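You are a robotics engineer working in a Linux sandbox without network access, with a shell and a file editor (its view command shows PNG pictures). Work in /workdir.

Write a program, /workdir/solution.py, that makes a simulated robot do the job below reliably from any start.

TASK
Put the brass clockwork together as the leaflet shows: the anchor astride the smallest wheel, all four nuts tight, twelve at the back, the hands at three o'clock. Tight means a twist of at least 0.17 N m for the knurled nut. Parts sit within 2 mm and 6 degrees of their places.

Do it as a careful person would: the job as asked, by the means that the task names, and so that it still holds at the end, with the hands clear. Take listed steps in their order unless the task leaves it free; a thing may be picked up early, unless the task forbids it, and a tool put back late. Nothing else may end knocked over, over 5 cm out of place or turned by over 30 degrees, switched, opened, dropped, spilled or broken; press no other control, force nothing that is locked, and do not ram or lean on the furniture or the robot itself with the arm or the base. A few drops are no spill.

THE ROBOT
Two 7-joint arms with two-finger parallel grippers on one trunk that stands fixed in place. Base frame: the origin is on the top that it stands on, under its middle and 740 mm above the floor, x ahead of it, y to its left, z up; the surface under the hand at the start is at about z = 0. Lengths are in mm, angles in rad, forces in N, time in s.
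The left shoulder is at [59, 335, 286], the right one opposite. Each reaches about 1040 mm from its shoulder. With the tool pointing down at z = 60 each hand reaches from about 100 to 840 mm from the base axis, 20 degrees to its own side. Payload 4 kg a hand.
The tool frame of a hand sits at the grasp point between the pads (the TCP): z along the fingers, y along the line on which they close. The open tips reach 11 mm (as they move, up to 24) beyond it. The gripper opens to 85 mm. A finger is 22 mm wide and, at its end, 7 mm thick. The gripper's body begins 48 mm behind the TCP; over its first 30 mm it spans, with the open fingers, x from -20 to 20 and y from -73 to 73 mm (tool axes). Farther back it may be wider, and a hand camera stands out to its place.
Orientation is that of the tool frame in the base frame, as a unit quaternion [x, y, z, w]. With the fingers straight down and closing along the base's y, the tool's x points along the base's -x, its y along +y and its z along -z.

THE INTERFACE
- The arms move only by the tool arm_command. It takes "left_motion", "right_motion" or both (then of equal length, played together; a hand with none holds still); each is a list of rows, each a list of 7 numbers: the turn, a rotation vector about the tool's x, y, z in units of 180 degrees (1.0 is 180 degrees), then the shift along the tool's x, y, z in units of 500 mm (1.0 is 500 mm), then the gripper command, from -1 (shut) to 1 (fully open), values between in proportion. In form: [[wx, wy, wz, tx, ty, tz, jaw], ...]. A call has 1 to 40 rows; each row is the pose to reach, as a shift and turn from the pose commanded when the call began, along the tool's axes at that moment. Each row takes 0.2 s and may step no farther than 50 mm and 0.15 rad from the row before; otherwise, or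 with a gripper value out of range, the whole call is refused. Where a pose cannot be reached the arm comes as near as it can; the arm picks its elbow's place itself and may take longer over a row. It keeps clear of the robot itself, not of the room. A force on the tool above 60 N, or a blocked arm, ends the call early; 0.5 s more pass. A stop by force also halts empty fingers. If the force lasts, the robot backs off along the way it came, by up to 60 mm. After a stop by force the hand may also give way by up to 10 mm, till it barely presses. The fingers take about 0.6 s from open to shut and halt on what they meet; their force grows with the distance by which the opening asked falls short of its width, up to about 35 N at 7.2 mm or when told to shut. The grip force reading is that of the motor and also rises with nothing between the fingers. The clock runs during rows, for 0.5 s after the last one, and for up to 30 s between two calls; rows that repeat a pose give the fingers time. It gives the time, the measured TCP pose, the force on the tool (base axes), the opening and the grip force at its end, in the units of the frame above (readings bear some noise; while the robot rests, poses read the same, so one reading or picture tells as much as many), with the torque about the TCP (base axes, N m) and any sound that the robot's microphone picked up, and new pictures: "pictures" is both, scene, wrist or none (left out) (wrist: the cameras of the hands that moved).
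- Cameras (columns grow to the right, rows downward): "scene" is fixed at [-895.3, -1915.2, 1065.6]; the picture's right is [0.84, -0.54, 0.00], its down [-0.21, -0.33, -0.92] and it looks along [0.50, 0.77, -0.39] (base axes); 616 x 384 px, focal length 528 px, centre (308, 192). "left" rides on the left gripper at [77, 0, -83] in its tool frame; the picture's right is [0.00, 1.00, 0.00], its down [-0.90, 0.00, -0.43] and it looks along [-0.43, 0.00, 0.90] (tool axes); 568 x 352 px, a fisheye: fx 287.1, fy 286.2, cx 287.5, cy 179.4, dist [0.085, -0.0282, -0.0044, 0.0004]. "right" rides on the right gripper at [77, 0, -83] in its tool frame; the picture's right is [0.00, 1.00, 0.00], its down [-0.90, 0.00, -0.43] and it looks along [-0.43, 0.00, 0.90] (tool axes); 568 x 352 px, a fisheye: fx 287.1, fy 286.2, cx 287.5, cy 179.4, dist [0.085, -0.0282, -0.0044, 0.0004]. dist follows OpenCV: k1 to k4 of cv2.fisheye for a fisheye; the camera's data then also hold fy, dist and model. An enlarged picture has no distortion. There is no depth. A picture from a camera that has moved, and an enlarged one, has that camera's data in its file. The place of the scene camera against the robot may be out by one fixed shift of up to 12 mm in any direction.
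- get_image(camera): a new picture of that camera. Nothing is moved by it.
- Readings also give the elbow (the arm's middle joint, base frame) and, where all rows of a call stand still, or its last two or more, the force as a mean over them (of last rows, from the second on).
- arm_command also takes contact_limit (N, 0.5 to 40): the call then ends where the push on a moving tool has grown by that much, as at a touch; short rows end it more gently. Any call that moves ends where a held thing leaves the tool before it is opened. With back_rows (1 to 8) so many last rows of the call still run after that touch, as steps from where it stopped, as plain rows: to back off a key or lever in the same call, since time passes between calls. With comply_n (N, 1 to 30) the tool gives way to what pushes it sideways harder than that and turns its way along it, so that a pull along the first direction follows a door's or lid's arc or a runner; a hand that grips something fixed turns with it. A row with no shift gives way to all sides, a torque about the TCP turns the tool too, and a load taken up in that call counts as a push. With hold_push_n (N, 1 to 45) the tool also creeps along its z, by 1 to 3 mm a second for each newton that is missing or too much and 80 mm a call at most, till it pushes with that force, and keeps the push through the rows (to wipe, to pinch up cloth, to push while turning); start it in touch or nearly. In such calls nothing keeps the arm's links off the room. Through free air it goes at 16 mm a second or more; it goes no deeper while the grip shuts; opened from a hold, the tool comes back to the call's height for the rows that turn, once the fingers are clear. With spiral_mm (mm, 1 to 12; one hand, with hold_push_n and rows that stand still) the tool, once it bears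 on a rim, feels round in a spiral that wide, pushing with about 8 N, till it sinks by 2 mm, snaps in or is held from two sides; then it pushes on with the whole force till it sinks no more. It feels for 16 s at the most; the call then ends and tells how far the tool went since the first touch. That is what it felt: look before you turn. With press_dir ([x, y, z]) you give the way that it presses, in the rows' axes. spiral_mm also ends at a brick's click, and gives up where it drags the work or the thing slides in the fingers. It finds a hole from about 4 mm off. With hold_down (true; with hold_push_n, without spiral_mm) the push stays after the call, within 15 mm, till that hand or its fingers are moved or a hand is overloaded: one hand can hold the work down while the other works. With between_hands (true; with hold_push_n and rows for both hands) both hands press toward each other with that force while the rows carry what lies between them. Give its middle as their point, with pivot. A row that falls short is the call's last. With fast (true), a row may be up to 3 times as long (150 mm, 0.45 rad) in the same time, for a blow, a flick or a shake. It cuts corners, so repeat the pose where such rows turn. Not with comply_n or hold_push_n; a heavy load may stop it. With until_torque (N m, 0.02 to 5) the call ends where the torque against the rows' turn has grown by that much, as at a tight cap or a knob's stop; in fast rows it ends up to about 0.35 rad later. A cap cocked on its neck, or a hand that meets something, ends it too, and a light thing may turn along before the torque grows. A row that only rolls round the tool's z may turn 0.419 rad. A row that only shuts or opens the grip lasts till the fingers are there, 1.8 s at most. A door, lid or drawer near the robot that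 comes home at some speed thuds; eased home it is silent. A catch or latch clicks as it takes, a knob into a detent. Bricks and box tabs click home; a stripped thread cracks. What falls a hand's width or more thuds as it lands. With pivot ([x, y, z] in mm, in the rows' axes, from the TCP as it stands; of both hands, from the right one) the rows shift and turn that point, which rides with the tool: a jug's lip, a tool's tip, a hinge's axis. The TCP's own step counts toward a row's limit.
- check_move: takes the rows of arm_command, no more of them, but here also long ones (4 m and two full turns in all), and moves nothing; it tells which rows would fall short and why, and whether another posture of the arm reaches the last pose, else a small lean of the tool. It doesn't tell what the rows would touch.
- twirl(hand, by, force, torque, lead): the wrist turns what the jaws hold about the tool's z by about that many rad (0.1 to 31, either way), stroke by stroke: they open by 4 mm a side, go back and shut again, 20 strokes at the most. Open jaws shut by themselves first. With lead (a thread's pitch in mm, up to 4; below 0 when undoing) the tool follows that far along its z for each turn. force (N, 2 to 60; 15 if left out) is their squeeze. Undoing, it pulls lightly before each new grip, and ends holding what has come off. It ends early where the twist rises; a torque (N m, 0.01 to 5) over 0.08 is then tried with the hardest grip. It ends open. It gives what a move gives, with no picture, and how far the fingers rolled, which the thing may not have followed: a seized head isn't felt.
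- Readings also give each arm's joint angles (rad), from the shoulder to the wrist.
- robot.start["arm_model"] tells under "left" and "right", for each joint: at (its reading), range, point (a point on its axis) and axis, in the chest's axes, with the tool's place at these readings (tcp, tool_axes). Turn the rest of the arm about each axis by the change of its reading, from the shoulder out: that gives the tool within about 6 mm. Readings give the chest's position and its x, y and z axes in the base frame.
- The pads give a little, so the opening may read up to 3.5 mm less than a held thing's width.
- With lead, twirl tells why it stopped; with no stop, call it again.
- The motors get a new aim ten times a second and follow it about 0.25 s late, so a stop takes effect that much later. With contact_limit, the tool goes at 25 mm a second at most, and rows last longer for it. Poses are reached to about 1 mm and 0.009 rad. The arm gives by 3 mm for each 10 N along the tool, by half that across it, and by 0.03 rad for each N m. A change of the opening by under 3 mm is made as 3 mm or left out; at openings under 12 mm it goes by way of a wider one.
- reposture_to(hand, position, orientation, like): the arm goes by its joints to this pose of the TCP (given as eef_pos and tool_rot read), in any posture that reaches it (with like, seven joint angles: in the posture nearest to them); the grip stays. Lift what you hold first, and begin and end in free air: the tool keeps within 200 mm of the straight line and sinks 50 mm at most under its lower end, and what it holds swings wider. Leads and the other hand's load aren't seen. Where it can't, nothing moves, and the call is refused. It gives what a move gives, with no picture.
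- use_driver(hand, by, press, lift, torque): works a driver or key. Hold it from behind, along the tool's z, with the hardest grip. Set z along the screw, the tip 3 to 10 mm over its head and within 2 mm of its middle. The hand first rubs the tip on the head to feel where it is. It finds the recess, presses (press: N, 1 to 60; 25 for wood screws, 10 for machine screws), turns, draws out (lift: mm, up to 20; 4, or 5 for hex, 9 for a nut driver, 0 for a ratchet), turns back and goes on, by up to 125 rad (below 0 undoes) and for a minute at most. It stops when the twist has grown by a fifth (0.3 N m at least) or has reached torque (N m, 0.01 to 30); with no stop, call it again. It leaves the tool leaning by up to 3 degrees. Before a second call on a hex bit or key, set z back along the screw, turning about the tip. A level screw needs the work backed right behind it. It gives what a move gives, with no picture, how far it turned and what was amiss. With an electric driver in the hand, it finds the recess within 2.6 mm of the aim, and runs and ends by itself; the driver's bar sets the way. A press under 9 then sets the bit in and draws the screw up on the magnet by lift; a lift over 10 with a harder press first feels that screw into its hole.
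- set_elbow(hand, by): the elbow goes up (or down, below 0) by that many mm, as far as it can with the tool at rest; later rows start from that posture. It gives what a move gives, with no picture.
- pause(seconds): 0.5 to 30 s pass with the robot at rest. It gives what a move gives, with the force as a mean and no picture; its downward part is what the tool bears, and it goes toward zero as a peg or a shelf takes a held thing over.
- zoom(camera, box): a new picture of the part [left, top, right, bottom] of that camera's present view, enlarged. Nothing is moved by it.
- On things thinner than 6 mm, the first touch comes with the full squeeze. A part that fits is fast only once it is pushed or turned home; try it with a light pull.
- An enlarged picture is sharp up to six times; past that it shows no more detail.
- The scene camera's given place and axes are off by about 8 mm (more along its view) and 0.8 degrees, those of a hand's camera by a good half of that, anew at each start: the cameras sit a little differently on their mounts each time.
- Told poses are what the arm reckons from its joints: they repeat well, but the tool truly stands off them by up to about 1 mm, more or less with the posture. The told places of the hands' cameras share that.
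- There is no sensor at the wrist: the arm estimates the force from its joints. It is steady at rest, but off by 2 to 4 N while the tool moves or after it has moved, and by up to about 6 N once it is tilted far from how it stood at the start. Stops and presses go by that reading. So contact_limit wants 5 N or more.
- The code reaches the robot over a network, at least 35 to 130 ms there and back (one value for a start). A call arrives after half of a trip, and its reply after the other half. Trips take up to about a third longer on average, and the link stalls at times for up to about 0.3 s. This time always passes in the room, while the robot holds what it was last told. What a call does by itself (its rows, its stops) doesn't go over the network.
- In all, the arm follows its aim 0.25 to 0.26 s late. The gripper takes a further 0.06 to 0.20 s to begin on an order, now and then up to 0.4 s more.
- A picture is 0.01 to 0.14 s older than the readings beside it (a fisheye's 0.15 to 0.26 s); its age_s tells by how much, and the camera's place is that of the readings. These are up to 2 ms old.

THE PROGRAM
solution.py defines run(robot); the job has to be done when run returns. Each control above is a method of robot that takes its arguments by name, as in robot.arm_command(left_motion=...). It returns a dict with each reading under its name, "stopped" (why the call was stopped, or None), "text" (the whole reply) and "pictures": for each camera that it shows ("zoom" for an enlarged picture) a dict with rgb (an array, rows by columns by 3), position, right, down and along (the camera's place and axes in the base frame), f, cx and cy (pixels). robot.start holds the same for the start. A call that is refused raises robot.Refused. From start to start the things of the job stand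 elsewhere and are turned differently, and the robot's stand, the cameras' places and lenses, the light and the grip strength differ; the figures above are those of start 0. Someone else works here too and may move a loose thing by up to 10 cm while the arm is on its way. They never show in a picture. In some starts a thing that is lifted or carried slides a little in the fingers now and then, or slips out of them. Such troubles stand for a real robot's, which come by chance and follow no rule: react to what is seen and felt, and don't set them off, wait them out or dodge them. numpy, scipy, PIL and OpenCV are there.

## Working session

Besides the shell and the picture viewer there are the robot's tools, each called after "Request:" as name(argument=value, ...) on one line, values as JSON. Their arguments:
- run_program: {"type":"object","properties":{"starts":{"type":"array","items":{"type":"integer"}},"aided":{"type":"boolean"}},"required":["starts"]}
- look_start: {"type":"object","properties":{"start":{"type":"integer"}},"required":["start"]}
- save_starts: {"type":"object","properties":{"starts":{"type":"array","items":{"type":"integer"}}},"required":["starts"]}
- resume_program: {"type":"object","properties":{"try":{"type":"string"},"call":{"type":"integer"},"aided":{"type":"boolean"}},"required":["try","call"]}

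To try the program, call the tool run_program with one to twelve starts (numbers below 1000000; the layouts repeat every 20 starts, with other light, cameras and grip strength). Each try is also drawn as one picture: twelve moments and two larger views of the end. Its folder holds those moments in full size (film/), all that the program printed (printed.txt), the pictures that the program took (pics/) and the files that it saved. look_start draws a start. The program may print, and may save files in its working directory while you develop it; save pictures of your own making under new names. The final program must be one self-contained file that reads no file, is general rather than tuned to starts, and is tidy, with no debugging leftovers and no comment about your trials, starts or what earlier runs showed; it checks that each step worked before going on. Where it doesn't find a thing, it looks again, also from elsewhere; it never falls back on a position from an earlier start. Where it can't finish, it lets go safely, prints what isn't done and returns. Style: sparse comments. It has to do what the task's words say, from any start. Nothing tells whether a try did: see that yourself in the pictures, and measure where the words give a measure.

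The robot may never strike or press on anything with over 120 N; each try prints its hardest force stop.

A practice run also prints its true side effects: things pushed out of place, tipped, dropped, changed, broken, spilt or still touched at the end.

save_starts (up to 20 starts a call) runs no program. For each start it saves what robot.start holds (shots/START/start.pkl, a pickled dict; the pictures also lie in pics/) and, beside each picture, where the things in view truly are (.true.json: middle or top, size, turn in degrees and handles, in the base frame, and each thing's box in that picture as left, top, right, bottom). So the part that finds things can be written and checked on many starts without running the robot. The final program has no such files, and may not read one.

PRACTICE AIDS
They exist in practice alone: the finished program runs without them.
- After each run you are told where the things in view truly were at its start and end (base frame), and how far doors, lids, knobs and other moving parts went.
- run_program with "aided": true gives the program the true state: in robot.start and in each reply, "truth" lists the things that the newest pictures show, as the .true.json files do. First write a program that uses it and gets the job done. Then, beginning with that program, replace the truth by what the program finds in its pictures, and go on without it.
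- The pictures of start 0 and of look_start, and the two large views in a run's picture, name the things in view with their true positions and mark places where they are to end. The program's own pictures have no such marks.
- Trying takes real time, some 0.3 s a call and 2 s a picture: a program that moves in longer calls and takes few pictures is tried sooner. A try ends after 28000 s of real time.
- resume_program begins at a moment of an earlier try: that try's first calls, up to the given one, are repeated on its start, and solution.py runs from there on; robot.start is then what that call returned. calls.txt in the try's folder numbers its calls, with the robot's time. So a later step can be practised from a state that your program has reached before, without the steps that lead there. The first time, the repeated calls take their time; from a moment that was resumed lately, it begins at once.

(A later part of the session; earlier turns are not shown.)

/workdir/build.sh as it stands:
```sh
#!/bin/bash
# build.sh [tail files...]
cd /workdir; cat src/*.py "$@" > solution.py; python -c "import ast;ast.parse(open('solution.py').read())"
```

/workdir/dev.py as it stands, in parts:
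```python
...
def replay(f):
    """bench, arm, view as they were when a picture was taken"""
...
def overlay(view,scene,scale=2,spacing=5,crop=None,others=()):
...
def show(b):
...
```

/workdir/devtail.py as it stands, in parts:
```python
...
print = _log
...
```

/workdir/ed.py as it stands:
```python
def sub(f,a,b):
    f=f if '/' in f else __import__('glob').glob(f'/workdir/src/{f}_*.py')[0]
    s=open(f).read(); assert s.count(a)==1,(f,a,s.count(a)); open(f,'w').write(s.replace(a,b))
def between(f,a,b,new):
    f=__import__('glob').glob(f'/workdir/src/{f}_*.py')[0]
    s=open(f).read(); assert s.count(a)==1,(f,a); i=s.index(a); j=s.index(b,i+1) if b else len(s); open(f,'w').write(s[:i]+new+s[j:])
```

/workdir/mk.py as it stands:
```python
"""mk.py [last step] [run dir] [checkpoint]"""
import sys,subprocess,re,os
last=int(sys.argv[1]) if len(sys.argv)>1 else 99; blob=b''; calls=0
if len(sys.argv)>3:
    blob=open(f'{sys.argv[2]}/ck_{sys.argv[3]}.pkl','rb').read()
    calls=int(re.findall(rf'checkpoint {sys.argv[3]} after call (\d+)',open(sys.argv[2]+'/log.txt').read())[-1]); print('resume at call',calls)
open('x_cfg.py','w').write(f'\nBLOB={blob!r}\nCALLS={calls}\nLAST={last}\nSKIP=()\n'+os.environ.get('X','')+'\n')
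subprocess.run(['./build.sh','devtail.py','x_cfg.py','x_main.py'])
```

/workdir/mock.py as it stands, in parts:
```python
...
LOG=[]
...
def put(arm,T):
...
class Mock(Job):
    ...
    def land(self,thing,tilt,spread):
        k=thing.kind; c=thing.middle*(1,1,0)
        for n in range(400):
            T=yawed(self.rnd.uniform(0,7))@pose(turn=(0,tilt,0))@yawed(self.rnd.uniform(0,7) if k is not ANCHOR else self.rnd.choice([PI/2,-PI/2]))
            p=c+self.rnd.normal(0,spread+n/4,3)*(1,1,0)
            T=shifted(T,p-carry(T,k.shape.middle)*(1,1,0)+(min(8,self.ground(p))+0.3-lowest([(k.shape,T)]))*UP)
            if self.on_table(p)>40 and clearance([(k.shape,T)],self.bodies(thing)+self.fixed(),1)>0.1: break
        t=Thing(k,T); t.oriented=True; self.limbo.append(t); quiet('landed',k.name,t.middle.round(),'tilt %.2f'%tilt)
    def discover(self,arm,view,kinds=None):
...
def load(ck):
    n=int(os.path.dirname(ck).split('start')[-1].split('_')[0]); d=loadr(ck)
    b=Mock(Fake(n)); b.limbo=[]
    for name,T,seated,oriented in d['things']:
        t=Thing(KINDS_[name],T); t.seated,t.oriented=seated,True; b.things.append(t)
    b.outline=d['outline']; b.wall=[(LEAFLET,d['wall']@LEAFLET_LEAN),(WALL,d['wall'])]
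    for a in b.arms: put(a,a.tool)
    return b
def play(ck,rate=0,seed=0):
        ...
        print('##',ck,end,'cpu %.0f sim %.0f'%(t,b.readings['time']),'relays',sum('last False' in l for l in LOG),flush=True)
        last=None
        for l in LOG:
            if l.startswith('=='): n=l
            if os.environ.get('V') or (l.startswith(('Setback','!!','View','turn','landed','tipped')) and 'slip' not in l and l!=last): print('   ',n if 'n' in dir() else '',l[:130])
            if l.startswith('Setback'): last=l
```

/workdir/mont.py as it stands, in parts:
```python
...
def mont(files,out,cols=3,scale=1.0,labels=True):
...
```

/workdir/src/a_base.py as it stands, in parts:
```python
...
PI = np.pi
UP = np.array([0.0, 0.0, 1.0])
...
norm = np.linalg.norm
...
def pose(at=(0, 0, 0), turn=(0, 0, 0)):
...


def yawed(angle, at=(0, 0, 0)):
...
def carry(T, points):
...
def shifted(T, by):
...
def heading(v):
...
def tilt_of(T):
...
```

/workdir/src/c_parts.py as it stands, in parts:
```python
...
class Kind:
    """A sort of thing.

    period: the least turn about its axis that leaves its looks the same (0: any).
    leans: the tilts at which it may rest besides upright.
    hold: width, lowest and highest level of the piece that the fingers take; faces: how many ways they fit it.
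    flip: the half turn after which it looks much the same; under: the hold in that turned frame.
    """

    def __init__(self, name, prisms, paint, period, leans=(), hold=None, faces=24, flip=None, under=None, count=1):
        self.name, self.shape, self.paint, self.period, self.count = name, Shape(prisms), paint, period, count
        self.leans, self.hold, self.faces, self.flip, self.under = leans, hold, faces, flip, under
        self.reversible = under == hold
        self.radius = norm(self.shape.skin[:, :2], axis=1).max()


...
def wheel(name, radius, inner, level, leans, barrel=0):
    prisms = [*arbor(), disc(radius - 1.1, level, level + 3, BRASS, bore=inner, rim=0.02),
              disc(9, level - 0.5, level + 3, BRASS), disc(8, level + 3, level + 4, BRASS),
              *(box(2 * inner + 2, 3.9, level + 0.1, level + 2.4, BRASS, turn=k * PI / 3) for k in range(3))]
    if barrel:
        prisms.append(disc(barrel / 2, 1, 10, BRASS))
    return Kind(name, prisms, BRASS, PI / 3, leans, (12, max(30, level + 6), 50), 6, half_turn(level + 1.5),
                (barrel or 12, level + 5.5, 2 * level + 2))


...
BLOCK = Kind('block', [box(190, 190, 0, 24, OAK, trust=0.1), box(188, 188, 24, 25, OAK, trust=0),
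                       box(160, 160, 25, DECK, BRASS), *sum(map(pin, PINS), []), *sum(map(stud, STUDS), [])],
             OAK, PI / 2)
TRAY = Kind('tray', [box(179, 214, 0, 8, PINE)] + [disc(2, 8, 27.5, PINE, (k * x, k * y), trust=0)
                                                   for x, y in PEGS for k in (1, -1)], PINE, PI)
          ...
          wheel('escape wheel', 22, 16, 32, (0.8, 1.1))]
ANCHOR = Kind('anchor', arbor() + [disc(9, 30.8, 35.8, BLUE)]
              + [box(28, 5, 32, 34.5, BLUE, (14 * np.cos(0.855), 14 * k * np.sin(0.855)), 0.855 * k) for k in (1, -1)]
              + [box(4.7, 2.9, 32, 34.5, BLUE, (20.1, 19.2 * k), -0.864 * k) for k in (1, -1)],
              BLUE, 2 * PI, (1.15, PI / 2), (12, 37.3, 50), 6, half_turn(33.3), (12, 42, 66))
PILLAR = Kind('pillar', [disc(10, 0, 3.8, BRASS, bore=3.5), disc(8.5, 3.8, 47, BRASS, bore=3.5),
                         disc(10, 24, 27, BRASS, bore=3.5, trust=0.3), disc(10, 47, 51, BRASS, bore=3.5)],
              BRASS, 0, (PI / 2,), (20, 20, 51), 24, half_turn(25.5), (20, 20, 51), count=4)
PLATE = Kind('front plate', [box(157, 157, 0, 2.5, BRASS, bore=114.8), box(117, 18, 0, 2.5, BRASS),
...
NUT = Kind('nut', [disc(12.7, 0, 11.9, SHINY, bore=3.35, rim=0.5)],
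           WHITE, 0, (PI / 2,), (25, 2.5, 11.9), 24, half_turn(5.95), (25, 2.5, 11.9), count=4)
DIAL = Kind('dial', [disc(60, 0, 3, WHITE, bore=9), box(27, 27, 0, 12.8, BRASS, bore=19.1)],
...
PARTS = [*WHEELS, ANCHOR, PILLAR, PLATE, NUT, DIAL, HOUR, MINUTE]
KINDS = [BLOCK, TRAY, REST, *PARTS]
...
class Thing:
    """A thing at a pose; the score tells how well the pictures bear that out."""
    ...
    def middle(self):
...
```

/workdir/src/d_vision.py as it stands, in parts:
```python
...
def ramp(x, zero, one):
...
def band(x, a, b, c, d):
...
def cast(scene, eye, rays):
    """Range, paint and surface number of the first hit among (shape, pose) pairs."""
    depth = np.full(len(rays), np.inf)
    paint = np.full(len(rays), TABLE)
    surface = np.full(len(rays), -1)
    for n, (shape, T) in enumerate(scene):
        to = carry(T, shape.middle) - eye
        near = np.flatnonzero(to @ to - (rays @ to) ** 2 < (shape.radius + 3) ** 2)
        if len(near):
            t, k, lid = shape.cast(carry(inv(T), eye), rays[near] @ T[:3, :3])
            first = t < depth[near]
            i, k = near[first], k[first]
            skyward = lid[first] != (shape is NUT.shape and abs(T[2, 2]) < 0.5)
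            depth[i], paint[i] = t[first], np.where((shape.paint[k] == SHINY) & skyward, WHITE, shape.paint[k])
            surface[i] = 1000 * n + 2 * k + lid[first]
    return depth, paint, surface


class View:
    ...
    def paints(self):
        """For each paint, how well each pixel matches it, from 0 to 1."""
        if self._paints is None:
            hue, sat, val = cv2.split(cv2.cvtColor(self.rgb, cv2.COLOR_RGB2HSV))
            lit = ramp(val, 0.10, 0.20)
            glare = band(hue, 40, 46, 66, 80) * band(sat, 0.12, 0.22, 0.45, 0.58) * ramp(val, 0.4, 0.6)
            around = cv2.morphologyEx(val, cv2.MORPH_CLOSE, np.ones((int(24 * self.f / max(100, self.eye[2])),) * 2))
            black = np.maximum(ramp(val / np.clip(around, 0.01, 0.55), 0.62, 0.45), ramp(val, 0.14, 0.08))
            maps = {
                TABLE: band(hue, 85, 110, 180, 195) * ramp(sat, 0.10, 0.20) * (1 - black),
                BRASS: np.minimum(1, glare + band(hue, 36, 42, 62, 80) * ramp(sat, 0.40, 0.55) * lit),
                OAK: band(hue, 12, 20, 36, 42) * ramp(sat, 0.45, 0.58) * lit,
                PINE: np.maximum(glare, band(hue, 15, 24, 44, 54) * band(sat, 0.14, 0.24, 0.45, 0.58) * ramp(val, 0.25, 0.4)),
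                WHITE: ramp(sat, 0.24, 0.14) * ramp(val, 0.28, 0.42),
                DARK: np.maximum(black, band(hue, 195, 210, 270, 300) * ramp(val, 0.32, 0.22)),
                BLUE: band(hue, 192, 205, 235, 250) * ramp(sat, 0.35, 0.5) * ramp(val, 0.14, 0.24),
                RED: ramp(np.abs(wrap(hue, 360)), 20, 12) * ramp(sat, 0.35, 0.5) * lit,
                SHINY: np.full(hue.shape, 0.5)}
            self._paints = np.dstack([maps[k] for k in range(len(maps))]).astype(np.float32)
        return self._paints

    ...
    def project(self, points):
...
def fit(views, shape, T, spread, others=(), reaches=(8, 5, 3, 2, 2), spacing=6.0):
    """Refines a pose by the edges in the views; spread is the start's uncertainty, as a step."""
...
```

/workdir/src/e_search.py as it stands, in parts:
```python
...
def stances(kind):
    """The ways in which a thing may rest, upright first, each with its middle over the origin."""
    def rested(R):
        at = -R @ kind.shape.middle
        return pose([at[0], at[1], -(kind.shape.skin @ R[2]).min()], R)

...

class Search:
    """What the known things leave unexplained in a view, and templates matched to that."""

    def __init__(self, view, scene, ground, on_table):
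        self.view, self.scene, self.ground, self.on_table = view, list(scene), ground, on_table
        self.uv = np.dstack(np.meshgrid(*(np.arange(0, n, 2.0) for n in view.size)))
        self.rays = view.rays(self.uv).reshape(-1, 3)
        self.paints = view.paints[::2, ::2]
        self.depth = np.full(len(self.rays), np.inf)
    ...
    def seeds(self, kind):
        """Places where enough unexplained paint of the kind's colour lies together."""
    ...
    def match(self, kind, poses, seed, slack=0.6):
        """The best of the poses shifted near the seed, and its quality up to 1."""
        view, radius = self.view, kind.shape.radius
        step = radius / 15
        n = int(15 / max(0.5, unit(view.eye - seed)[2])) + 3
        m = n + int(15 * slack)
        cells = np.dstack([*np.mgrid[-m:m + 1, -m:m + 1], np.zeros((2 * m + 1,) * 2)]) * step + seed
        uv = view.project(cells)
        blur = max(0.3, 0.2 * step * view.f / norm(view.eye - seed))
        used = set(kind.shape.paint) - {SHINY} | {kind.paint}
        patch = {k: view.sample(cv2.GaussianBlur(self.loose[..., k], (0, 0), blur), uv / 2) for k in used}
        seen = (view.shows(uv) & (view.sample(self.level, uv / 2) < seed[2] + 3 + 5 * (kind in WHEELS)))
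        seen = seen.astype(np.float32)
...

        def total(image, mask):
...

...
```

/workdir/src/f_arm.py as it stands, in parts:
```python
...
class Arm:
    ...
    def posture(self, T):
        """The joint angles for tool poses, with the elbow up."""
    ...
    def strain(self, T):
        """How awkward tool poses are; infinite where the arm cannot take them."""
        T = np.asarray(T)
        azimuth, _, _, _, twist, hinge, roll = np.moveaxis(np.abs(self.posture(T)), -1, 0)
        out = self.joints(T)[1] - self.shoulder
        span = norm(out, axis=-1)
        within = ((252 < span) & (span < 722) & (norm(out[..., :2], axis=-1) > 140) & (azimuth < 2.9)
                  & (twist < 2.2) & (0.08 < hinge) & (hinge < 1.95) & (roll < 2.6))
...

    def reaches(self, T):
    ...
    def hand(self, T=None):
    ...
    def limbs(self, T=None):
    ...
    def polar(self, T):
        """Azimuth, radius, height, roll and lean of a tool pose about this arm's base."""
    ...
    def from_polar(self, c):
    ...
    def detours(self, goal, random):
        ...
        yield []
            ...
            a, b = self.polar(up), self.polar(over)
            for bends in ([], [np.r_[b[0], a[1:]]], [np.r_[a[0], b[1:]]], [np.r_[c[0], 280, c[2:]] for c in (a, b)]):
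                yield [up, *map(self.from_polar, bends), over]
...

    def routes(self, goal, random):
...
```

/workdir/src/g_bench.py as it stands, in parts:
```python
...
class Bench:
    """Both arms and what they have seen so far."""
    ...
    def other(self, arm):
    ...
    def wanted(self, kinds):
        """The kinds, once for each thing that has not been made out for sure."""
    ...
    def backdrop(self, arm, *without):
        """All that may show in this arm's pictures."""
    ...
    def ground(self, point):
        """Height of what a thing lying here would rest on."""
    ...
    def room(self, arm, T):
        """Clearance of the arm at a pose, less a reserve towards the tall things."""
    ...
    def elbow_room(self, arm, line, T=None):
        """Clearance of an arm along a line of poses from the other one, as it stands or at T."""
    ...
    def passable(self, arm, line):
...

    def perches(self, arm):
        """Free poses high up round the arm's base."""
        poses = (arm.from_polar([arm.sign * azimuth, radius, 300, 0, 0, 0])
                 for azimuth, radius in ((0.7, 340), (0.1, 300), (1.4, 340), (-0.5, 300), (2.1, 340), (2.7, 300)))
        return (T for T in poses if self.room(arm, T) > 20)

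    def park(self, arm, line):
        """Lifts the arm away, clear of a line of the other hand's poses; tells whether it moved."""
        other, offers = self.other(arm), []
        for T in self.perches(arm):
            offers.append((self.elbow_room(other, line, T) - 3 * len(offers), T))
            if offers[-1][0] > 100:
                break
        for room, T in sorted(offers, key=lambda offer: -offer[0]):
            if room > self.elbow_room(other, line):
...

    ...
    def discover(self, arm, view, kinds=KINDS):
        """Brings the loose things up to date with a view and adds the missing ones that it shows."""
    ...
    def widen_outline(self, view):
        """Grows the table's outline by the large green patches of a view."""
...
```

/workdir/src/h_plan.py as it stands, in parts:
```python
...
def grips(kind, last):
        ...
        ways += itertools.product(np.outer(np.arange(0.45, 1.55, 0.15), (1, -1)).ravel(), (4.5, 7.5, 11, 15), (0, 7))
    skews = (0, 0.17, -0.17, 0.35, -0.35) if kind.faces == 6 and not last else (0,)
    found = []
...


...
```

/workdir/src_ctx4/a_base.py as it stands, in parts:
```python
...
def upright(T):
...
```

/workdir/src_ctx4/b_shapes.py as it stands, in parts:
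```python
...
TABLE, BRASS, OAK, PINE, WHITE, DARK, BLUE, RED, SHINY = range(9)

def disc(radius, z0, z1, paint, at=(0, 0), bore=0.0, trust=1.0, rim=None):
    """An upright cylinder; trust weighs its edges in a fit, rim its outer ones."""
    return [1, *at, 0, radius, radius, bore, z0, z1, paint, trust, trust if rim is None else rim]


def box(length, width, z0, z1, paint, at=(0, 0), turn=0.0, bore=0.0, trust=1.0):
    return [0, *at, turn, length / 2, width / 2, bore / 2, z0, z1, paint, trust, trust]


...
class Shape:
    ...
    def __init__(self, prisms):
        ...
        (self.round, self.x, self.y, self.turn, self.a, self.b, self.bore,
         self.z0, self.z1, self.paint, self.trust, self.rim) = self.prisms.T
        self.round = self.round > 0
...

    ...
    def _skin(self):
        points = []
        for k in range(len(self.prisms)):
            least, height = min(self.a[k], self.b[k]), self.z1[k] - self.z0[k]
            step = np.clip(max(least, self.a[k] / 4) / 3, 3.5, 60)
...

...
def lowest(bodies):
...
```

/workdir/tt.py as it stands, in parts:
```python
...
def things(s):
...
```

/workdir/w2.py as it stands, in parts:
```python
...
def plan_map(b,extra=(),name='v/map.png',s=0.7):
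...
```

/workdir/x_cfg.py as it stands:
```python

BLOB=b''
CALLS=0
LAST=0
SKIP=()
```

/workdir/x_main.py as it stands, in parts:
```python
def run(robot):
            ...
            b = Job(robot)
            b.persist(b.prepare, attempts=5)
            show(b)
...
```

View /workdir/v/a.png

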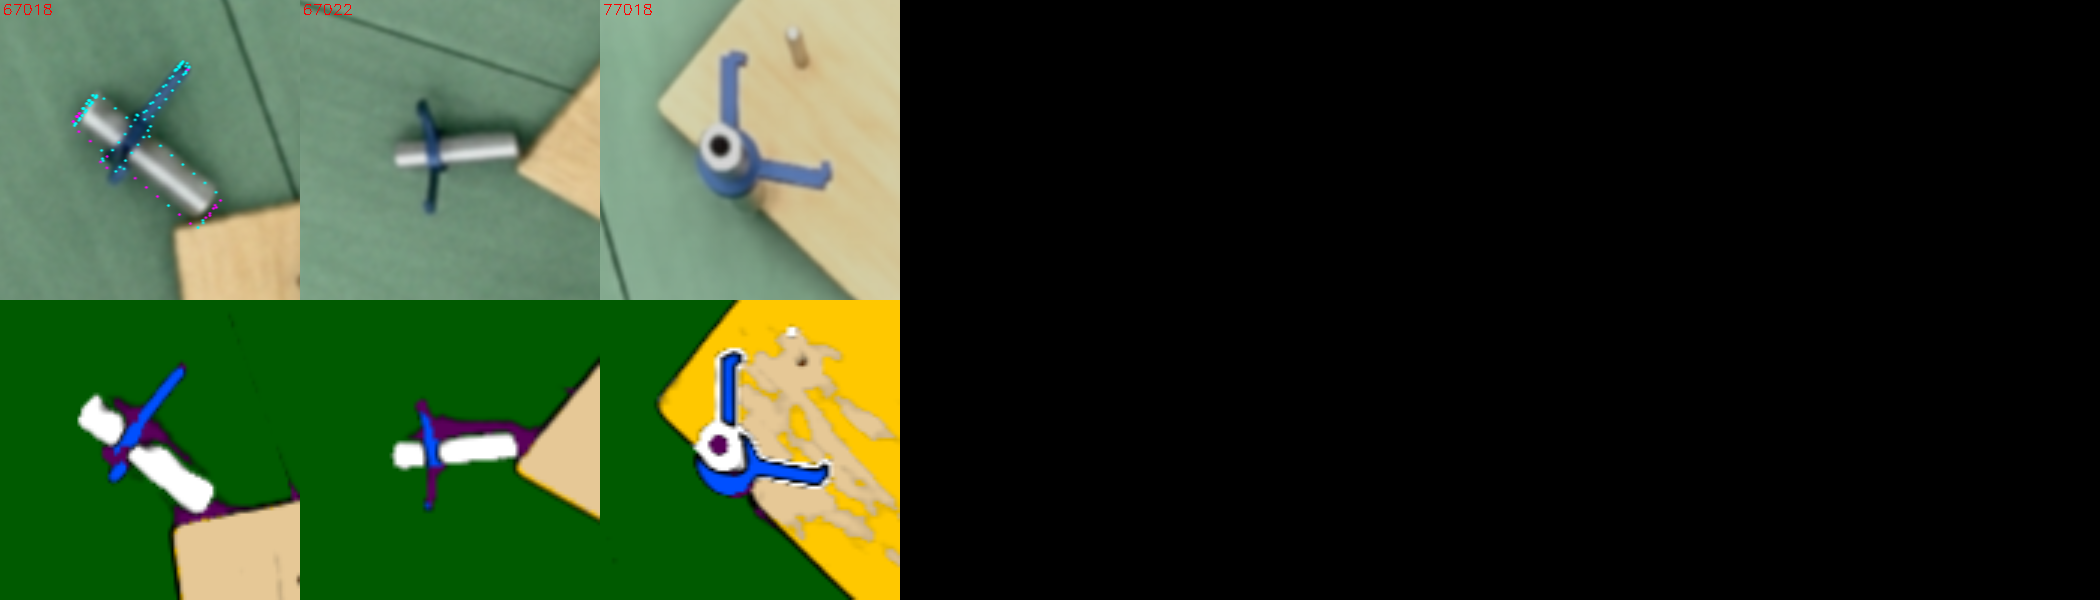

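```bash
cd /workdir && cat > z8.py <<'E'
from dev import *
b,arm,v=replay('runs/023_start77/v018.pkl'); b.things=[t for t in b.things if t.kind is BLOCK]
b.widen_outline(v); b.discover(arm,v); show(b)
s=Search(v,b.backdrop(arm),b.ground,b.on_table); K=ANCHOR; p=np.array([850,194,33.])
for x in s.seeds(K):
    q,T=s.match(K,stances(K)[0],x); print(x,b.ground(x),q,T[:3,3],np.degrees(heading(T[:3,0])))
uv=v.project(p)/2
ims=[cv2.resize(cv2.getRectSubPix((s.loose[...,k]*255).astype(np.uint8),(50,50),tuple(map(float,uv))),None,fx=6,fy=6) for k in (BLUE,WHITE)]
ims=[cv2.cvtColor(i,cv2.COLOR_GRAY2BGR) for i in ims]+[cv2.getRectSubPix(overlay(v,[(K.shape,T)],3,3),(300,300),tuple(map(float,uv*6)))]
mont(ims,'v/a.png',3)
print([t for t in tt.things(17) if t['name']=='anchor'])
E
python z8.py
```

```text
  block         [550.5  28.7  44.9] yaw 180 tilt 0 score 1.00
  tray          [835.6  87.   14.4] yaw 123 tilt 0 score 1.00
  nut           [531.  236.5   5.9] yaw -0 tilt 0 score 0.88
  third wheel   [740.4  57.6  31.9] yaw 26 tilt 0 score 0.78
  pillar        [513.1 164.1  25.5] yaw 0 tilt 0 score 0.75
  escape wheel  [835.6  97.7  31.9] yaw 2 tilt 0 score 0.75
  great wheel   [726.6 -99.9  24.7] yaw 36 tilt 0 score 0.61
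[847.41 197.06  25.  ] 8 0.3147123 [845.85 199.25   8.  ] -60.00000000000005
[{'name': 'anchor', 'centre': [850.0, 194.0, 33.0], 'size': [26.0, 45.0, 50.0], 'yaw': -65.0, 'tilt': 0, 'foot_top_z': [8.0, 58.0]}]
```

View /workdir/v/a.png

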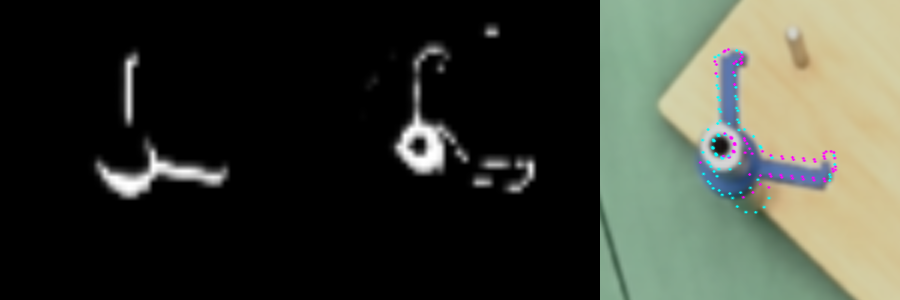

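```bash
cd /workdir && python - <<'E'
from ed import *
sub('d','BLUE: band(hue, 192, 205, 235, 250) * ramp(sat, 0.35, 0.5) * ramp(val, 0.14, 0.24),','BLUE: band(hue, 190, 203, 240, 255) * ramp(sat, 0.22, 0.36) * ramp(val, 0.12, 0.22),')
sub('d','(shape is NUT.shape and abs(T[2, 2]) < 0.5)','(shape.radius < 50 and abs(T[2, 2]) < 0.5)')
sub('c','leans: the tilts at which it may rest besides upright.','leans: the tilts, each with a roll about its axis, at which it may rest besides upright.')
sub('c','return Kind(name, prisms, BRASS, PI / 3, leans, (12,','leans = list(itertools.product(leans, (0, PI / 6)))\n    return Kind(name, prisms, BRASS, PI / 3, leans, (12,')
sub('c','(1.15, PI / 2), (12, 37.3, 50)','[(1.12, 0), (1.47, 2.05), (1.47, -2.05)], (12, 37.3, 50)')
sub('c','BRASS, 0, (PI / 2,), (20','BRASS, 0, [(PI / 2, 0)], (20')
sub('c','WHITE, 0, (PI / 2,), (25','WHITE, 0, [(PI / 2, 0)], (25')
between('e','    def rested(R):','class Search','''    def rested(turn, lean=0, roll=0):
        T = yawed(turn) @ pose(turn=(0, lean, 0)) @ yawed(roll)
        return shifted(T, -carry(T, kind.shape.middle) * (1, 1, 0) - lowest([(kind.shape, T)]) * UP)

    count = max(1, round(kind.period / np.clip(8 / kind.shape.radius, 0.08, 0.26)))
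    return ([rested(kind.period * k / count) for k in range(count)],
            [rested(PI * k / 10, *lean) for k in range(20) for lean in kind.leans])


''')
sub('e',"used = set(kind.shape.paint) - {SHINY} | {kind.paint}","used = {WHITE if paint == SHINY else paint for paint in kind.shape.paint}")
E
python z7.py; (python y1.py 023_start66 023_start67 023_start62 023_start65 023_start68 > /tmp/a.txt & python y1.py 023_start70 023_start77 023_start76 023_start71 023_start74 023_start73 > /tmp/b.txt; wait); cat /tmp/a.txt /tmp/b.txt
```

```text
023_start67 v018.pkl [187. 481.  11.] presence None [(False, 0.21, None), (True, 0.26, None)] None
023_start67 v022.pkl [187. 481.  11.] presence None [(False, 0.3, None), (True, 0.59, (0.53, array([194., 483.,  12.]), np.float64(1.07)))] (array([194., 483.,  12.]), np.float64(0.5320191425936562))
023_start77 v018.pkl [850. 194.  33.] presence None [(False, 0.62, (0.78, array([849., 194.,  33.]), np.float64(0.0))), (True, 0.25, None)] (array([849., 194.,  33.]), np.float64(0.7814373783240973))
023_start66 cpu 24 missing ['rest']
023_start67 cpu 21 missing ['anchor']
  anchor        [193.6 483.4  11.9] tilt 62 score 0.53
023_start62 cpu 19 missing []
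  great wheel   [419.7  91.9  29.6] tilt 16 score 0.73
  centre wheel  [389.2 280.5  24. ] tilt 37 score 0.72
023_start65 cpu 42 missing ['rest', 'great wheel', 'centre wheel']
  great wheel   [411.6 207.4  32.5] tilt 1 score 0.65
  centre wheel  [345.6 381.7  32.9] tilt 1 score 0.60
023_start68 cpu 19 missing ['front plate']
  third wheel   [208.3 181.   20.7] tilt 51 score 0.70
  front plate   [ 382.  -255.    24.9] tilt 2 score 0.57
023_start70 cpu 28 missing ['great wheel', 'hour hand']
  great wheel   [468.8 189.1  22.7] tilt 1 score 0.54
  hour hand     [454.  213.3   5. ] tilt 0 score 0.56
023_start77 cpu 27 missing []
023_start76 cpu 32 missing []
023_start71 cpu 15 missing []
023_start74 cpu 30 missing ['escape wheel']
  escape wheel  [163.4 310.1  17.9] tilt 60 score 0.68
023_start73 cpu 30 missing ['rest', 'great wheel']
  great wheel   [402.6 305.8  33.2] tilt 0 score 0.66
```

```bash
cd /workdir && cat > z9.py <<'E'
from dev import *
V=[replay(f'runs/023_start67/v0{n}.pkl')[2] for n in (18,22)]; K=ANCHOR; res=[]
for yaw in np.arange(0,6.3,0.3):
  for roll in np.arange(0,6.3,0.4):
    T=yawed(yaw)@pose(turn=(0,1.5,0))@yawed(roll); T=shifted(T,np.array([187,481,11])-carry(T,K.shape.middle))
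    f=fit(V,K.shape,T,(5,5,5,.2,.2,.2),[],(8,5,3,2),5); res.append((f.share,f.T))
res.sort(key=lambda r:-r[0])
for s,T in res[:5]: print('%.2f'%s,carry(T,K.shape.middle),'tilt %.2f'%tilt_of(T),'roll %.2f'%np.arctan2(T[2,1],-T[2,0]),'lowest %.1f'%lowest([(K.shape,T)]),T[:3,3])
T=res[0][1]
mont([cv2.getRectSubPix(overlay(v,[(K.shape,T)],4,3),(360,360),tuple(map(float,v.project(carry(T,K.shape.middle))*4))) for v in V],'v/a.png',2)
print([t for t in tt.things(7) if t['name']=='anchor'])
E
python z9.py
```

```text
0.81 [187.7  480.39  10.51] tilt 1.56 roll -2.65 lowest -4.4 [196.93 456.98   4.27]
0.80 [188.16 480.46  11.05] tilt 1.58 roll -2.65 lowest -4.0 [197.78 457.12   5.15]
0.80 [187.6  480.43  10.19] tilt 1.55 roll -2.65 lowest -4.7 [196.56 456.99   3.67]
0.78 [188.37 480.66  10.02] tilt 1.55 roll -2.51 lowest -4.3 [196.67 456.84   4.04]
0.75 [188.61 480.84  11.66] tilt 1.59 roll -2.74 lowest -3.8 [199.07 457.85   5.81]
[{'name': 'anchor', 'centre': [187.0, 481.0, 11.0], 'size': [26.0, 45.0, 50.0], 'yaw': 28.0, 'tilt': 90, 'foot_top_z': [-11.0, 34.0]}]
```

View /workdir/v/a.png

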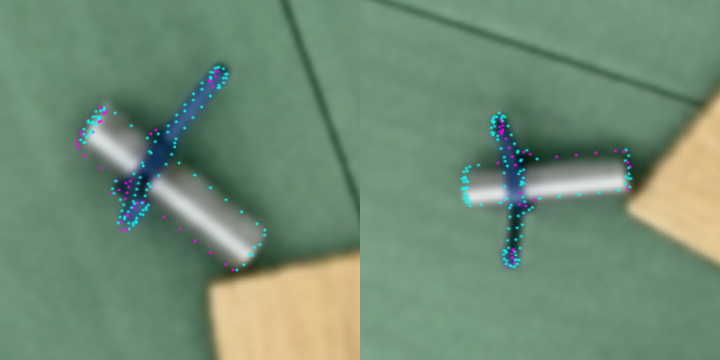

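```bash
cd /workdir && python - <<'E'
from ed import *
sub('c','[(1.12, 0), (1.47, 2.05), (1.47, -2.05)]','[(1.12, 0), (PI / 2, 2.62), (PI / 2, -2.62)]')
sub('c','[disc(9, 30.8, 35.8, BLUE)]','[disc(9, 30.8, 35.8, BLUE, solid=False)]')
sub('b','''bore=0.0, trust=1.0, rim=None):
    """An upright cylinder; trust weighs its edges in a fit, rim its outer ones."""
    return [1, *at, 0, radius, radius, bore, z0, z1, paint, trust, trust if rim is None else rim]''','''bore=0.0, trust=1.0, rim=None, solid=True):
    """An upright cylinder; trust weighs its edges in a fit, rim its outer ones; a thing rests on the solid ones."""
    return [1, *at, 0, radius, radius, bore, z0, z1, paint, trust, trust if rim is None else rim, solid]''')
sub('b','paint, trust, trust]','paint, trust, trust, True]')
sub('b','self.trust, self.rim) =','self.trust, self.rim, self.solid) =')
sub('b','''        for k in range(len(self.prisms)):
            least, height''','''        for k in np.flatnonzero(self.solid):
            least, height''')
sub('h','(0, 0.17, -0.17, 0.35, -0.35) if','(0, 0.17, -0.17, 0.35, -0.35, 0.52) if')
E
python z7.py; python - <<'E'
from ed import *
sub('/workdir/mock.py',"""    b.outline=d['outline']""","""    for k in b.wanted([k for k in KINDS if k in PARTS]):
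        t=[t for t in tt.things(n%20) if t['name']==k.name][0]; T=yawed(np.radians(t['yaw']))
        if t['tilt']>80: T=yawed(-2.77+PI/2+PI)@pose(turn=(0,PI/2,0))@yawed(-2.62)
        b.things.append(Thing(k,shifted(T,t['centre']-carry(T,k.shape.middle))))
    for t in b.things:
        if t.kind is TRAY and t.middle[0]<0: t.T=yawed(0.07,(300,-15,0))
    b.outline=d['outline']""")
sub('/workdir/mock.py',"        last=None\n","        last=None; n=''\n")
sub('/workdir/mock.py',"l.startswith('Setback'): last=l","l.startswith(('Setback','View')): last=l")
E
cat > z10.py <<'E'
from mock import *
from w2 import plan_map
class Stop(BaseException): pass
tr=Bench.travel
def travel(self,arm,goal,yielding=True):
    try: return tr(self,arm,goal,yielding)
    except Setback as e:
        if not yielding: raise
        print(LOG[-4:]); print(arm.side,'from',arm.polar(arm.tool),'to',arm.polar(goal),'room',self.room(arm,arm.tool),self.room(arm,goal),'other',self.other(arm).polar(self.other(arm).tool))
        print('joints',arm.posture(arm.tool),arm.posture(goal),'strain',arm.strain(arm.tool),arm.strain(goal))
        c=collections.Counter()
        for legs in arm.routes(goal,self.random):
            line=[arm.tool]+[T for _,leg in legs for T in leg]
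            floor = min(70, lowest(arm.hand(line[0])), lowest(arm.hand(line[-1]))) - 3
            c['low' if not all(lowest(arm.hand(T)) > floor for T in line[1:]) else 'room %d'%(min(self.room(arm,T) for T in line)//10*10) if not self.passable(arm,line) else 'elbow %d'%(self.elbow_room(arm,line)//10*10)]+=1
        print(c)
        plan_map(self,arm.hand()+arm.hand(goal)+self.other(arm).hand()+self.other(arm).limbs(),'v/a.png')
        pickle.dump((self,arm,goal),open('/tmp/stuck.pkl','wb')) if 0 else 0
        raise Stop
Bench.travel=travel
try: play(sys.argv[1],float(os.environ.get('RATE',0)),int(os.environ.get('SEED',0)))
except Stop: pass
E
python z10.py runs/023_start66/ck_S.pkl & python z10.py runs/023_start68/ck_S.pkl; wait
```

```text
023_start67 v018.pkl [187. 481.  11.] presence None [(False, 0.27, None), (True, 0.58, (0.68, array([189., 481.,  13.]), np.float64(1.58)))] (array([189., 481.,  13.]), np.float64(0.6810222974101316))
023_start67 v022.pkl [187. 481.  11.] presence 0.65619636 [(False, 0.31, None), (True, 0.58, (0.45, array([192., 485.,   9.]), np.float64(1.14)))] (array([189., 481.,  13.]), np.float64(0.6810222974101316))
023_start77 v018.pkl [850. 194.  33.] presence None [(False, 0.63, (0.79, array([849., 193.,  33.]), np.float64(0.0))), (True, 0.26, None)] (array([849., 193.,  33.]), np.float64(0.7945005408893286))
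['gripped 11 0.1 [0.0, 0.0, 0.0] [ 0.  0.  0. -0. -0. -0.]', 'confirm [0. 0. 0. 0. 0. 0.]', '== 2', 'plan third wheel: direct inf relay 4.2']
left from [ -1.   375.26 123.66   0.2    0.     0.  ] to [ -1.14 195.15 130.71   2.91   0.97  -0.13] room 23.376777906065385 23.972158462017035 other [ -0.7 340.  300.    0.    0.    0. ]
joints [ 1.    0.42  0.    2.01 -0.    0.71 -0.2 ] [ 2.15  0.68 -0.    2.34  0.65  1.08  1.75] strain 0.040004571767175506 0.9558487660901333
Counter({'room -60': 55, 'room -50': 21, 'low': 4, 'room -40': 1})
['gripped 19 0.1 [0.0, 0.0, 0.0] [0. 0. 0. 0. 0. 0.]', 'confirm [ 0.  0.  0. -0. -0. -0.]', '== 8', 'plan pillar: direct 0.6 relay inf']
left from [ -1.28 492.9  133.84  -0.03   0.    -0.  ] to [ -1.22 549.82  75.85  -0.09  -0.    -0.  ] room 30.0 6.270694856476595 other [  0.5 300.  300.    0.    0.    0. ]
joints [ 1.28  0.61 -0.    1.6   0.    0.93  0.03] [ 1.22  0.8  -0.    1.43 -0.    0.91  0.09] strain 0.43697061766544926 0.5825799438298974
Counter({'elbow -10': 34, 'elbow -20': 34, 'elbow -50': 10, 'elbow -30': 5, 'elbow -40': 2})
```

```bash
cd /workdir && python - <<'E'
from ed import *
sub('f','''        azimuth, _, _, _, twist, hinge, roll = np.moveaxis(np.abs(self.posture(T)), -1, 0)
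''','''        angles = np.moveaxis(self.posture(T), -1, 0)
        inward, (twist, hinge, roll) = angles[0], np.abs(angles[4:])
''')
sub('f','(norm(out[..., :2], axis=-1) > 140) & (azimuth < 2.9)','(norm(out[..., :2], axis=-1) > 140) & (-2.9 < inward) & (inward < 1.6)')
sub('g','''        poses = (arm.from_polar([arm.sign * azimuth, radius, 300, 0, 0, 0])
                 for azimuth, radius in ((0.7, 340), (0.1, 300), (1.4, 340), (-0.5, 300), (2.1, 340), (2.7, 300)))''','''        poses = (arm.from_polar([arm.sign * azimuth, radius, 320, 0, 0, 0])
                 for azimuth, radius in ((0.7, 320), (0.1, 280), (1.4, 300), (0.5, 180), (1.5, 180), (2.5, 180), (-0.5, 280)))''')
sub('f','''            for bends in ([], [np.r_[b[0], a[1:]]], [np.r_[a[0], b[1:]]], [np.r_[c[0], 280, c[2:]] for c in (a, b)]):''',
'''            drawn_in = ([np.r_[c[0], radius, c[2:]] for c in (a, b)] for radius in (280, 180))
            for bends in ([], [np.r_[b[0], a[1:]]], [np.r_[a[0], b[1:]]], *drawn_in):''')
E
cat > mk_all <<'E'
#!/bin/bash
# mock on all checkpoints in cks/, two at a time
ls -d ${@:-cks/*}| sed 's#$#/ck_S.pkl#' | xargs -P2 -n1 sh -c 'timeout 280 python mock.py $0 > /tmp/m_$(basename $(dirname $0)).txt 2>&1 || echo "## $0 TIMEOUT" > /tmp/m_$(basename $(dirname $0)).txt'
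for d in $(ls -d ${@:-cks/*}); do grep -v ' turn: ' /tmp/m_$(basename $d).txt | cut -c1-130 | uniq | head -${N:-7}; done
E
chmod +x mk_all; mkdir -p cks; for s in 62 65 66 67 68 70 71 73 74 76 77; do mkdir -p cks/start$s; cp runs/023_start$s/ck_S.pkl cks/start$s/; done; time ./mk_all
```

```text
## cks/start62/ck_S.pkl done cpu 33 sim 604 relays 1
## cks/start65/ck_S.pkl done cpu 20 sim 524 relays 0
## cks/start66/ck_S.pkl FAILED pillar cpu 221 sim 346 relays 1
    == 8 Setback: no free way for the left arm
    == 8 Viewpoint given up: no free way for the left arm
    == 8 Setback: no free way for the left arm
    == 8 Viewpoint given up: no free way for the left arm
    == 8 Setback: no free way for the left arm
    == 8 Viewpoint given up: no free way for the left arm
## cks/start67/ck_S.pkl done cpu 43 sim 704 relays 3
    == 4 tipped at 0.90
    == 4 landed anchor [633. 554.  23.] tilt 1.50
    == 4 tipped at 0.90
    == 4 landed anchor [501. 523.  23.] tilt 1.50
## cks/start68/ck_S.pkl done cpu 36 sim 659 relays 3
## cks/start70/ck_S.pkl done cpu 18 sim 506 relays 0
## cks/start71/ck_S.pkl done cpu 37 sim 636 relays 3
## cks/start73/ck_S.pkl done cpu 24 sim 526 relays 1
## cks/start74/ck_S.pkl done cpu 45 sim 663 relays 3
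## cks/start76/ck_S.pkl done cpu 28 sim 653 relays 2
## cks/start77/ck_S.pkl FAILED third wheel cpu 92 sim 79 relays 0
    == 2 Setback: no free way for the left arm
    == 2 Viewpoint given up: no free way for the left arm
    == 2 Setback: no free way for the left arm
    == 2 Viewpoint given up: no free way for the left arm
    == 2 Setback: no free way for the left arm
    == 2 Viewpoint given up: no free way for the left arm
real	5m35.044s
user	9m55.076s
sys	0m4.321s
```

```bash
cd /workdir; (python z10.py cks/start66/ck_S.pkl > /tmp/a.txt; cp v/a.png v/b.png; python z10.py cks/start77/ck_S.pkl > /tmp/b.txt); cat /tmp/a.txt /tmp/b.txt; python -c "
import cv2,numpy as np
cv2.imwrite('v/a.png',np.hstack([cv2.imread('v/b.png')[:,200:],cv2.imread('v/a.png')[:,200:]]))"
```

```text
['gripped 19 0.1 [0.0, 0.0, 0.0] [0. 0. 0. 0. 0. 0.]', 'confirm [ 0.  0.  0. -0. -0. -0.]', '== 8', 'plan pillar: direct 0.6 relay inf']
left from [ -0.16 552.13 124.56  -0.11   0.     0.  ] to [ -1.28 492.9  133.84  -0.03   0.    -0.  ] room 17.455491065482015 30.0 other [  0.5 280.  320.    0.    0.    0. ]
joints [ 0.16  0.74 -0.    1.38 -0.    1.03  0.11] [ 1.28  0.61 -0.    1.6   0.    0.93  0.03] strain 0.021852523608568108 0.43697061766544937
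Counter({'elbow -20': 29, 'elbow -30': 15, 'elbow -50': 14, 'elbow 0': 12, 'elbow -10': 12, 'elbow -40': 8})
['gripped 11 0.0 [0.0, 0.0, 0.0] [-0.  0. -0. -0. -0. -0.]', 'confirm [ 0.  0.  0.  0. -0. -0.]', '== 2', 'plan third wheel: direct 2.0 relay inf']
left from [ -0.11 405.9  314.2   -3.03  -0.    -0.  ] to [ -0.41 659.97 145.54  -0.19  -0.03  -0.15] room 30.0 30.0 other [  0.63 599.72 123.54  -0.11  -0.03  -0.3 ]
joints [ 0.11  0.24 -0.    1.56 -0.    1.34  3.03] [ 0.39  0.86 -0.    1.06 -0.03  1.07  0.21] strain inf 0.04278698470046208
Counter({'elbow -10': 15, 'elbow -20': 6})
```

View /workdir/v/a.png

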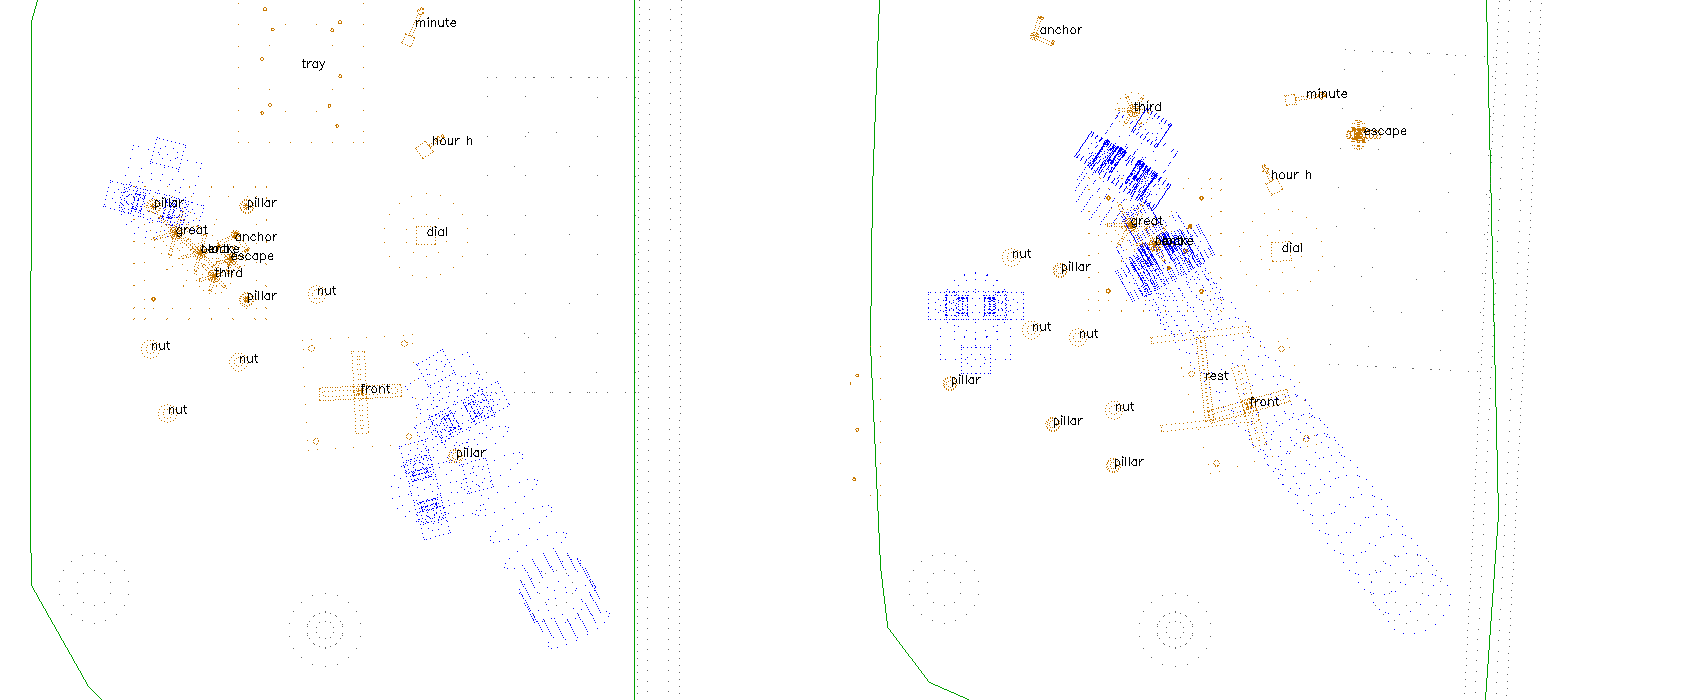

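```bash
cd /workdir && cat > z11.py <<'E'
from mock import *
b=load(sys.argv[1]); L,R=b.arms
put(R,R.from_polar(eval(sys.argv[2]))); put(L,L.from_polar(eval(sys.argv[3]))); goal=L.from_polar(eval(sys.argv[4]))
print('wall',b.wall[0][1][:3,3],b.wall[1][1][:3,3])
for az in (0.5,0,-0.5,-1,-1.5,-2,-2.5,-2.85):
    row=[]
    for r,z in ((150,320),(180,320),(150,450),(180,450),(280,320),(280,450)):
        T=R.from_polar([az,r,z,0,0,0]); row.append('%4.0f/%4.0f%s'%(b.room(R,T),b.elbow_room(L,[goal],T),' ' if R.reaches(T) else 'x'))
    print(az,*row)
E
python z11.py cks/start66/ck_S.pkl '[.5,280,320,0,0,0]' '[-.16,552,124,0,0,0]' '[-1.28,493,134,0,0,0]'; python z11.py cks/start77/ck_S.pkl '[.63,600,123,0,0,0]' '[-.11,405,314,0,0,0]' '[-.41,660,145,0,0,0]'
```

```text
wall [ 564.71 -237.86    0.  ] [ 564.71 -237.86    0.  ]
0.5  -18/ -10    -1/ -21   -14/   4    -9/  -0    30/   2    30/  15 
0   30/  52    30/  60    30/  55    30/  57    30/  91    30/ 102 
-0.5  -39/ 100   -40/ 101   -39/ 100   -40/ 101   -40/ 103   -40/ 103 
-1  -47/ 102   -40/ 102   -47/ 102   -40/ 102   -46/ 103   -30/ 103 
-1.5  -40/  82   -52/  89   -40/  83   -52/  90   -46/ 102   -29/ 102 
-2  -40/  57   -44/  72   -40/  60   -44/  73   -47/ 102   -29/ 102 
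-2.5  -39/  53   -48/  69   -39/  57   -48/  70   -48/ 102   -48/ 102 
-2.85  -15/  68   -24/  79   -15/  70   -24/  80   -39/ 102   -39/ 102 
wall [ 603.89 -238.23    0.  ] [ 603.89 -238.23    0.  ]
0.5  -41/ 120   -29/ 120   -37/ 120   -30/ 120    13/ 120    10/ 120 
0   12/ 120    14/ 120    12/ 120    14/ 120    19/ 120    19/ 120 
-0.5  -40/ 120   -44/ 120   -40/ 120   -44/ 120   -40/ 120   -40/ 120 
-1  -40/ 120   -52/ 120   -40/ 120   -52/ 120   -45/ 120   -29/ 120 
-1.5  -52/ 120   -30/ 120   -52/ 120   -30/ 120   -43/ 120   -20/ 120 
-2  -45/ 120   -41/ 120   -45/ 120   -41/ 120   -42/ 120   -30/ 120 
-2.5  -53/ 120   -40/ 120   -53/ 120   -40/ 120   -47/ 120   -40/ 120 
-2.85  -40/ 120   -40/ 120   -40/ 120   -40/ 120   -54/ 120   -54/ 120 
```

```bash
cd /workdir && python - <<'E'
from ed import *
between('g','    def perches(','    def park(','''    def perches(self, arm):
        """Free poses high up round the arm's base, the handiest first."""
        spots = sorted(itertools.product(np.arange(-0.6, 2.6, 0.15), (190, 310, 480)),
                       key=lambda spot: abs(spot[0] - 0.6) + abs(spot[1] - 310) / 150)
        poses = (arm.from_polar([arm.sign * azimuth, radius, 320, 0, 0, 0]) for azimuth, radius in spots)
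        return (T for T in poses if self.room(arm, T) > 12)

''')
sub('g','''            offers.append((self.elbow_room(other, line, T) - 3 * len(offers), T))
            if offers[-1][0] > 100:
                break
        for room, T in sorted(offers, key=lambda offer: -offer[0]):''','''            offers.append((self.elbow_room(other, line, T) + self.room(arm, T) - 30, T))
            if offers[-1][0] > 85:
                break
        for room, T in sorted(offers, key=lambda offer: -offer[0])[:4]:''')
sub('/workdir/mock.py',"        if t.kind is TRAY and t.middle[0]<0: t.T=yawed(0.07,(300,-15,0))","        if t.kind is TRAY and n==76: t.T=yawed(0.07,(300,-15,0))\n        if t.kind is TRAY and n==77: t.T=yawed(2.15,(836,87,0))")
E
time ./mk_all cks/start66 cks/start77
```

```text
## cks/start66/ck_S.pkl done cpu 25 sim 548 relays 3
## cks/start77/ck_S.pkl FAILED escape wheel cpu 26 sim 109 relays 0
    == 3 Setback: no grip on the escape wheel
real	0m26.507s
user	0m48.605s
sys	0m0.295s
```

```bash
cd /workdir && rm -r cks/start77; sed -i "s/l.startswith(('Setback','!!','View','turn','landed','tipped'))/l.startswith(('Setback','!!','View','tipped'))/" mock.py; time RATE=0.3 SEED=1 ./mk_all cks/start6{2,5,6,7,8} cks/start70
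```

```text
## cks/start62/ck_S.pkl FAILED minute hand cpu 76 sim 886 relays 3
    == 2 tipped at 0.90
    == 16 Setback: no grip on the minute hand
## cks/start65/ck_S.pkl done cpu 101 sim 1063 relays 11
    == 2 tipped at 0.90
## cks/start66/ck_S.pkl FAILED hour hand cpu 93 sim 1024 relays 11
    == 1 tipped at 0.90
    == 5 tipped at 0.90
    == 15 Setback: no grip on the hour hand
## cks/start67/ck_S.pkl done cpu 94 sim 1045 relays 8
    == 2 tipped at 0.90
    == 2 tipped at 1.10
## cks/start68/ck_S.pkl FAILED pillar cpu 102 sim 710 relays 10
    == 2 tipped at 1.10
    == 6 Setback: no grip on the pillar
## cks/start70/ck_S.pkl FAILED minute hand cpu 82 sim 984 relays 7
    == 2 tipped at 0.90
    == 3 tipped at 0.90
    == 16 Setback: no grip on the minute hand
real	4m39.416s
user	8m56.597s
sys	0m5.458s
```

```bash
cd /workdir && sed -i "s/b.persist(b.prepare, attempts=5)/b.persist(b.prepare, attempts=8)/" x_main.py && python mk.py && python -m pyflakes solution.py 2>/dev/null | head
```

```text
(no output)
```

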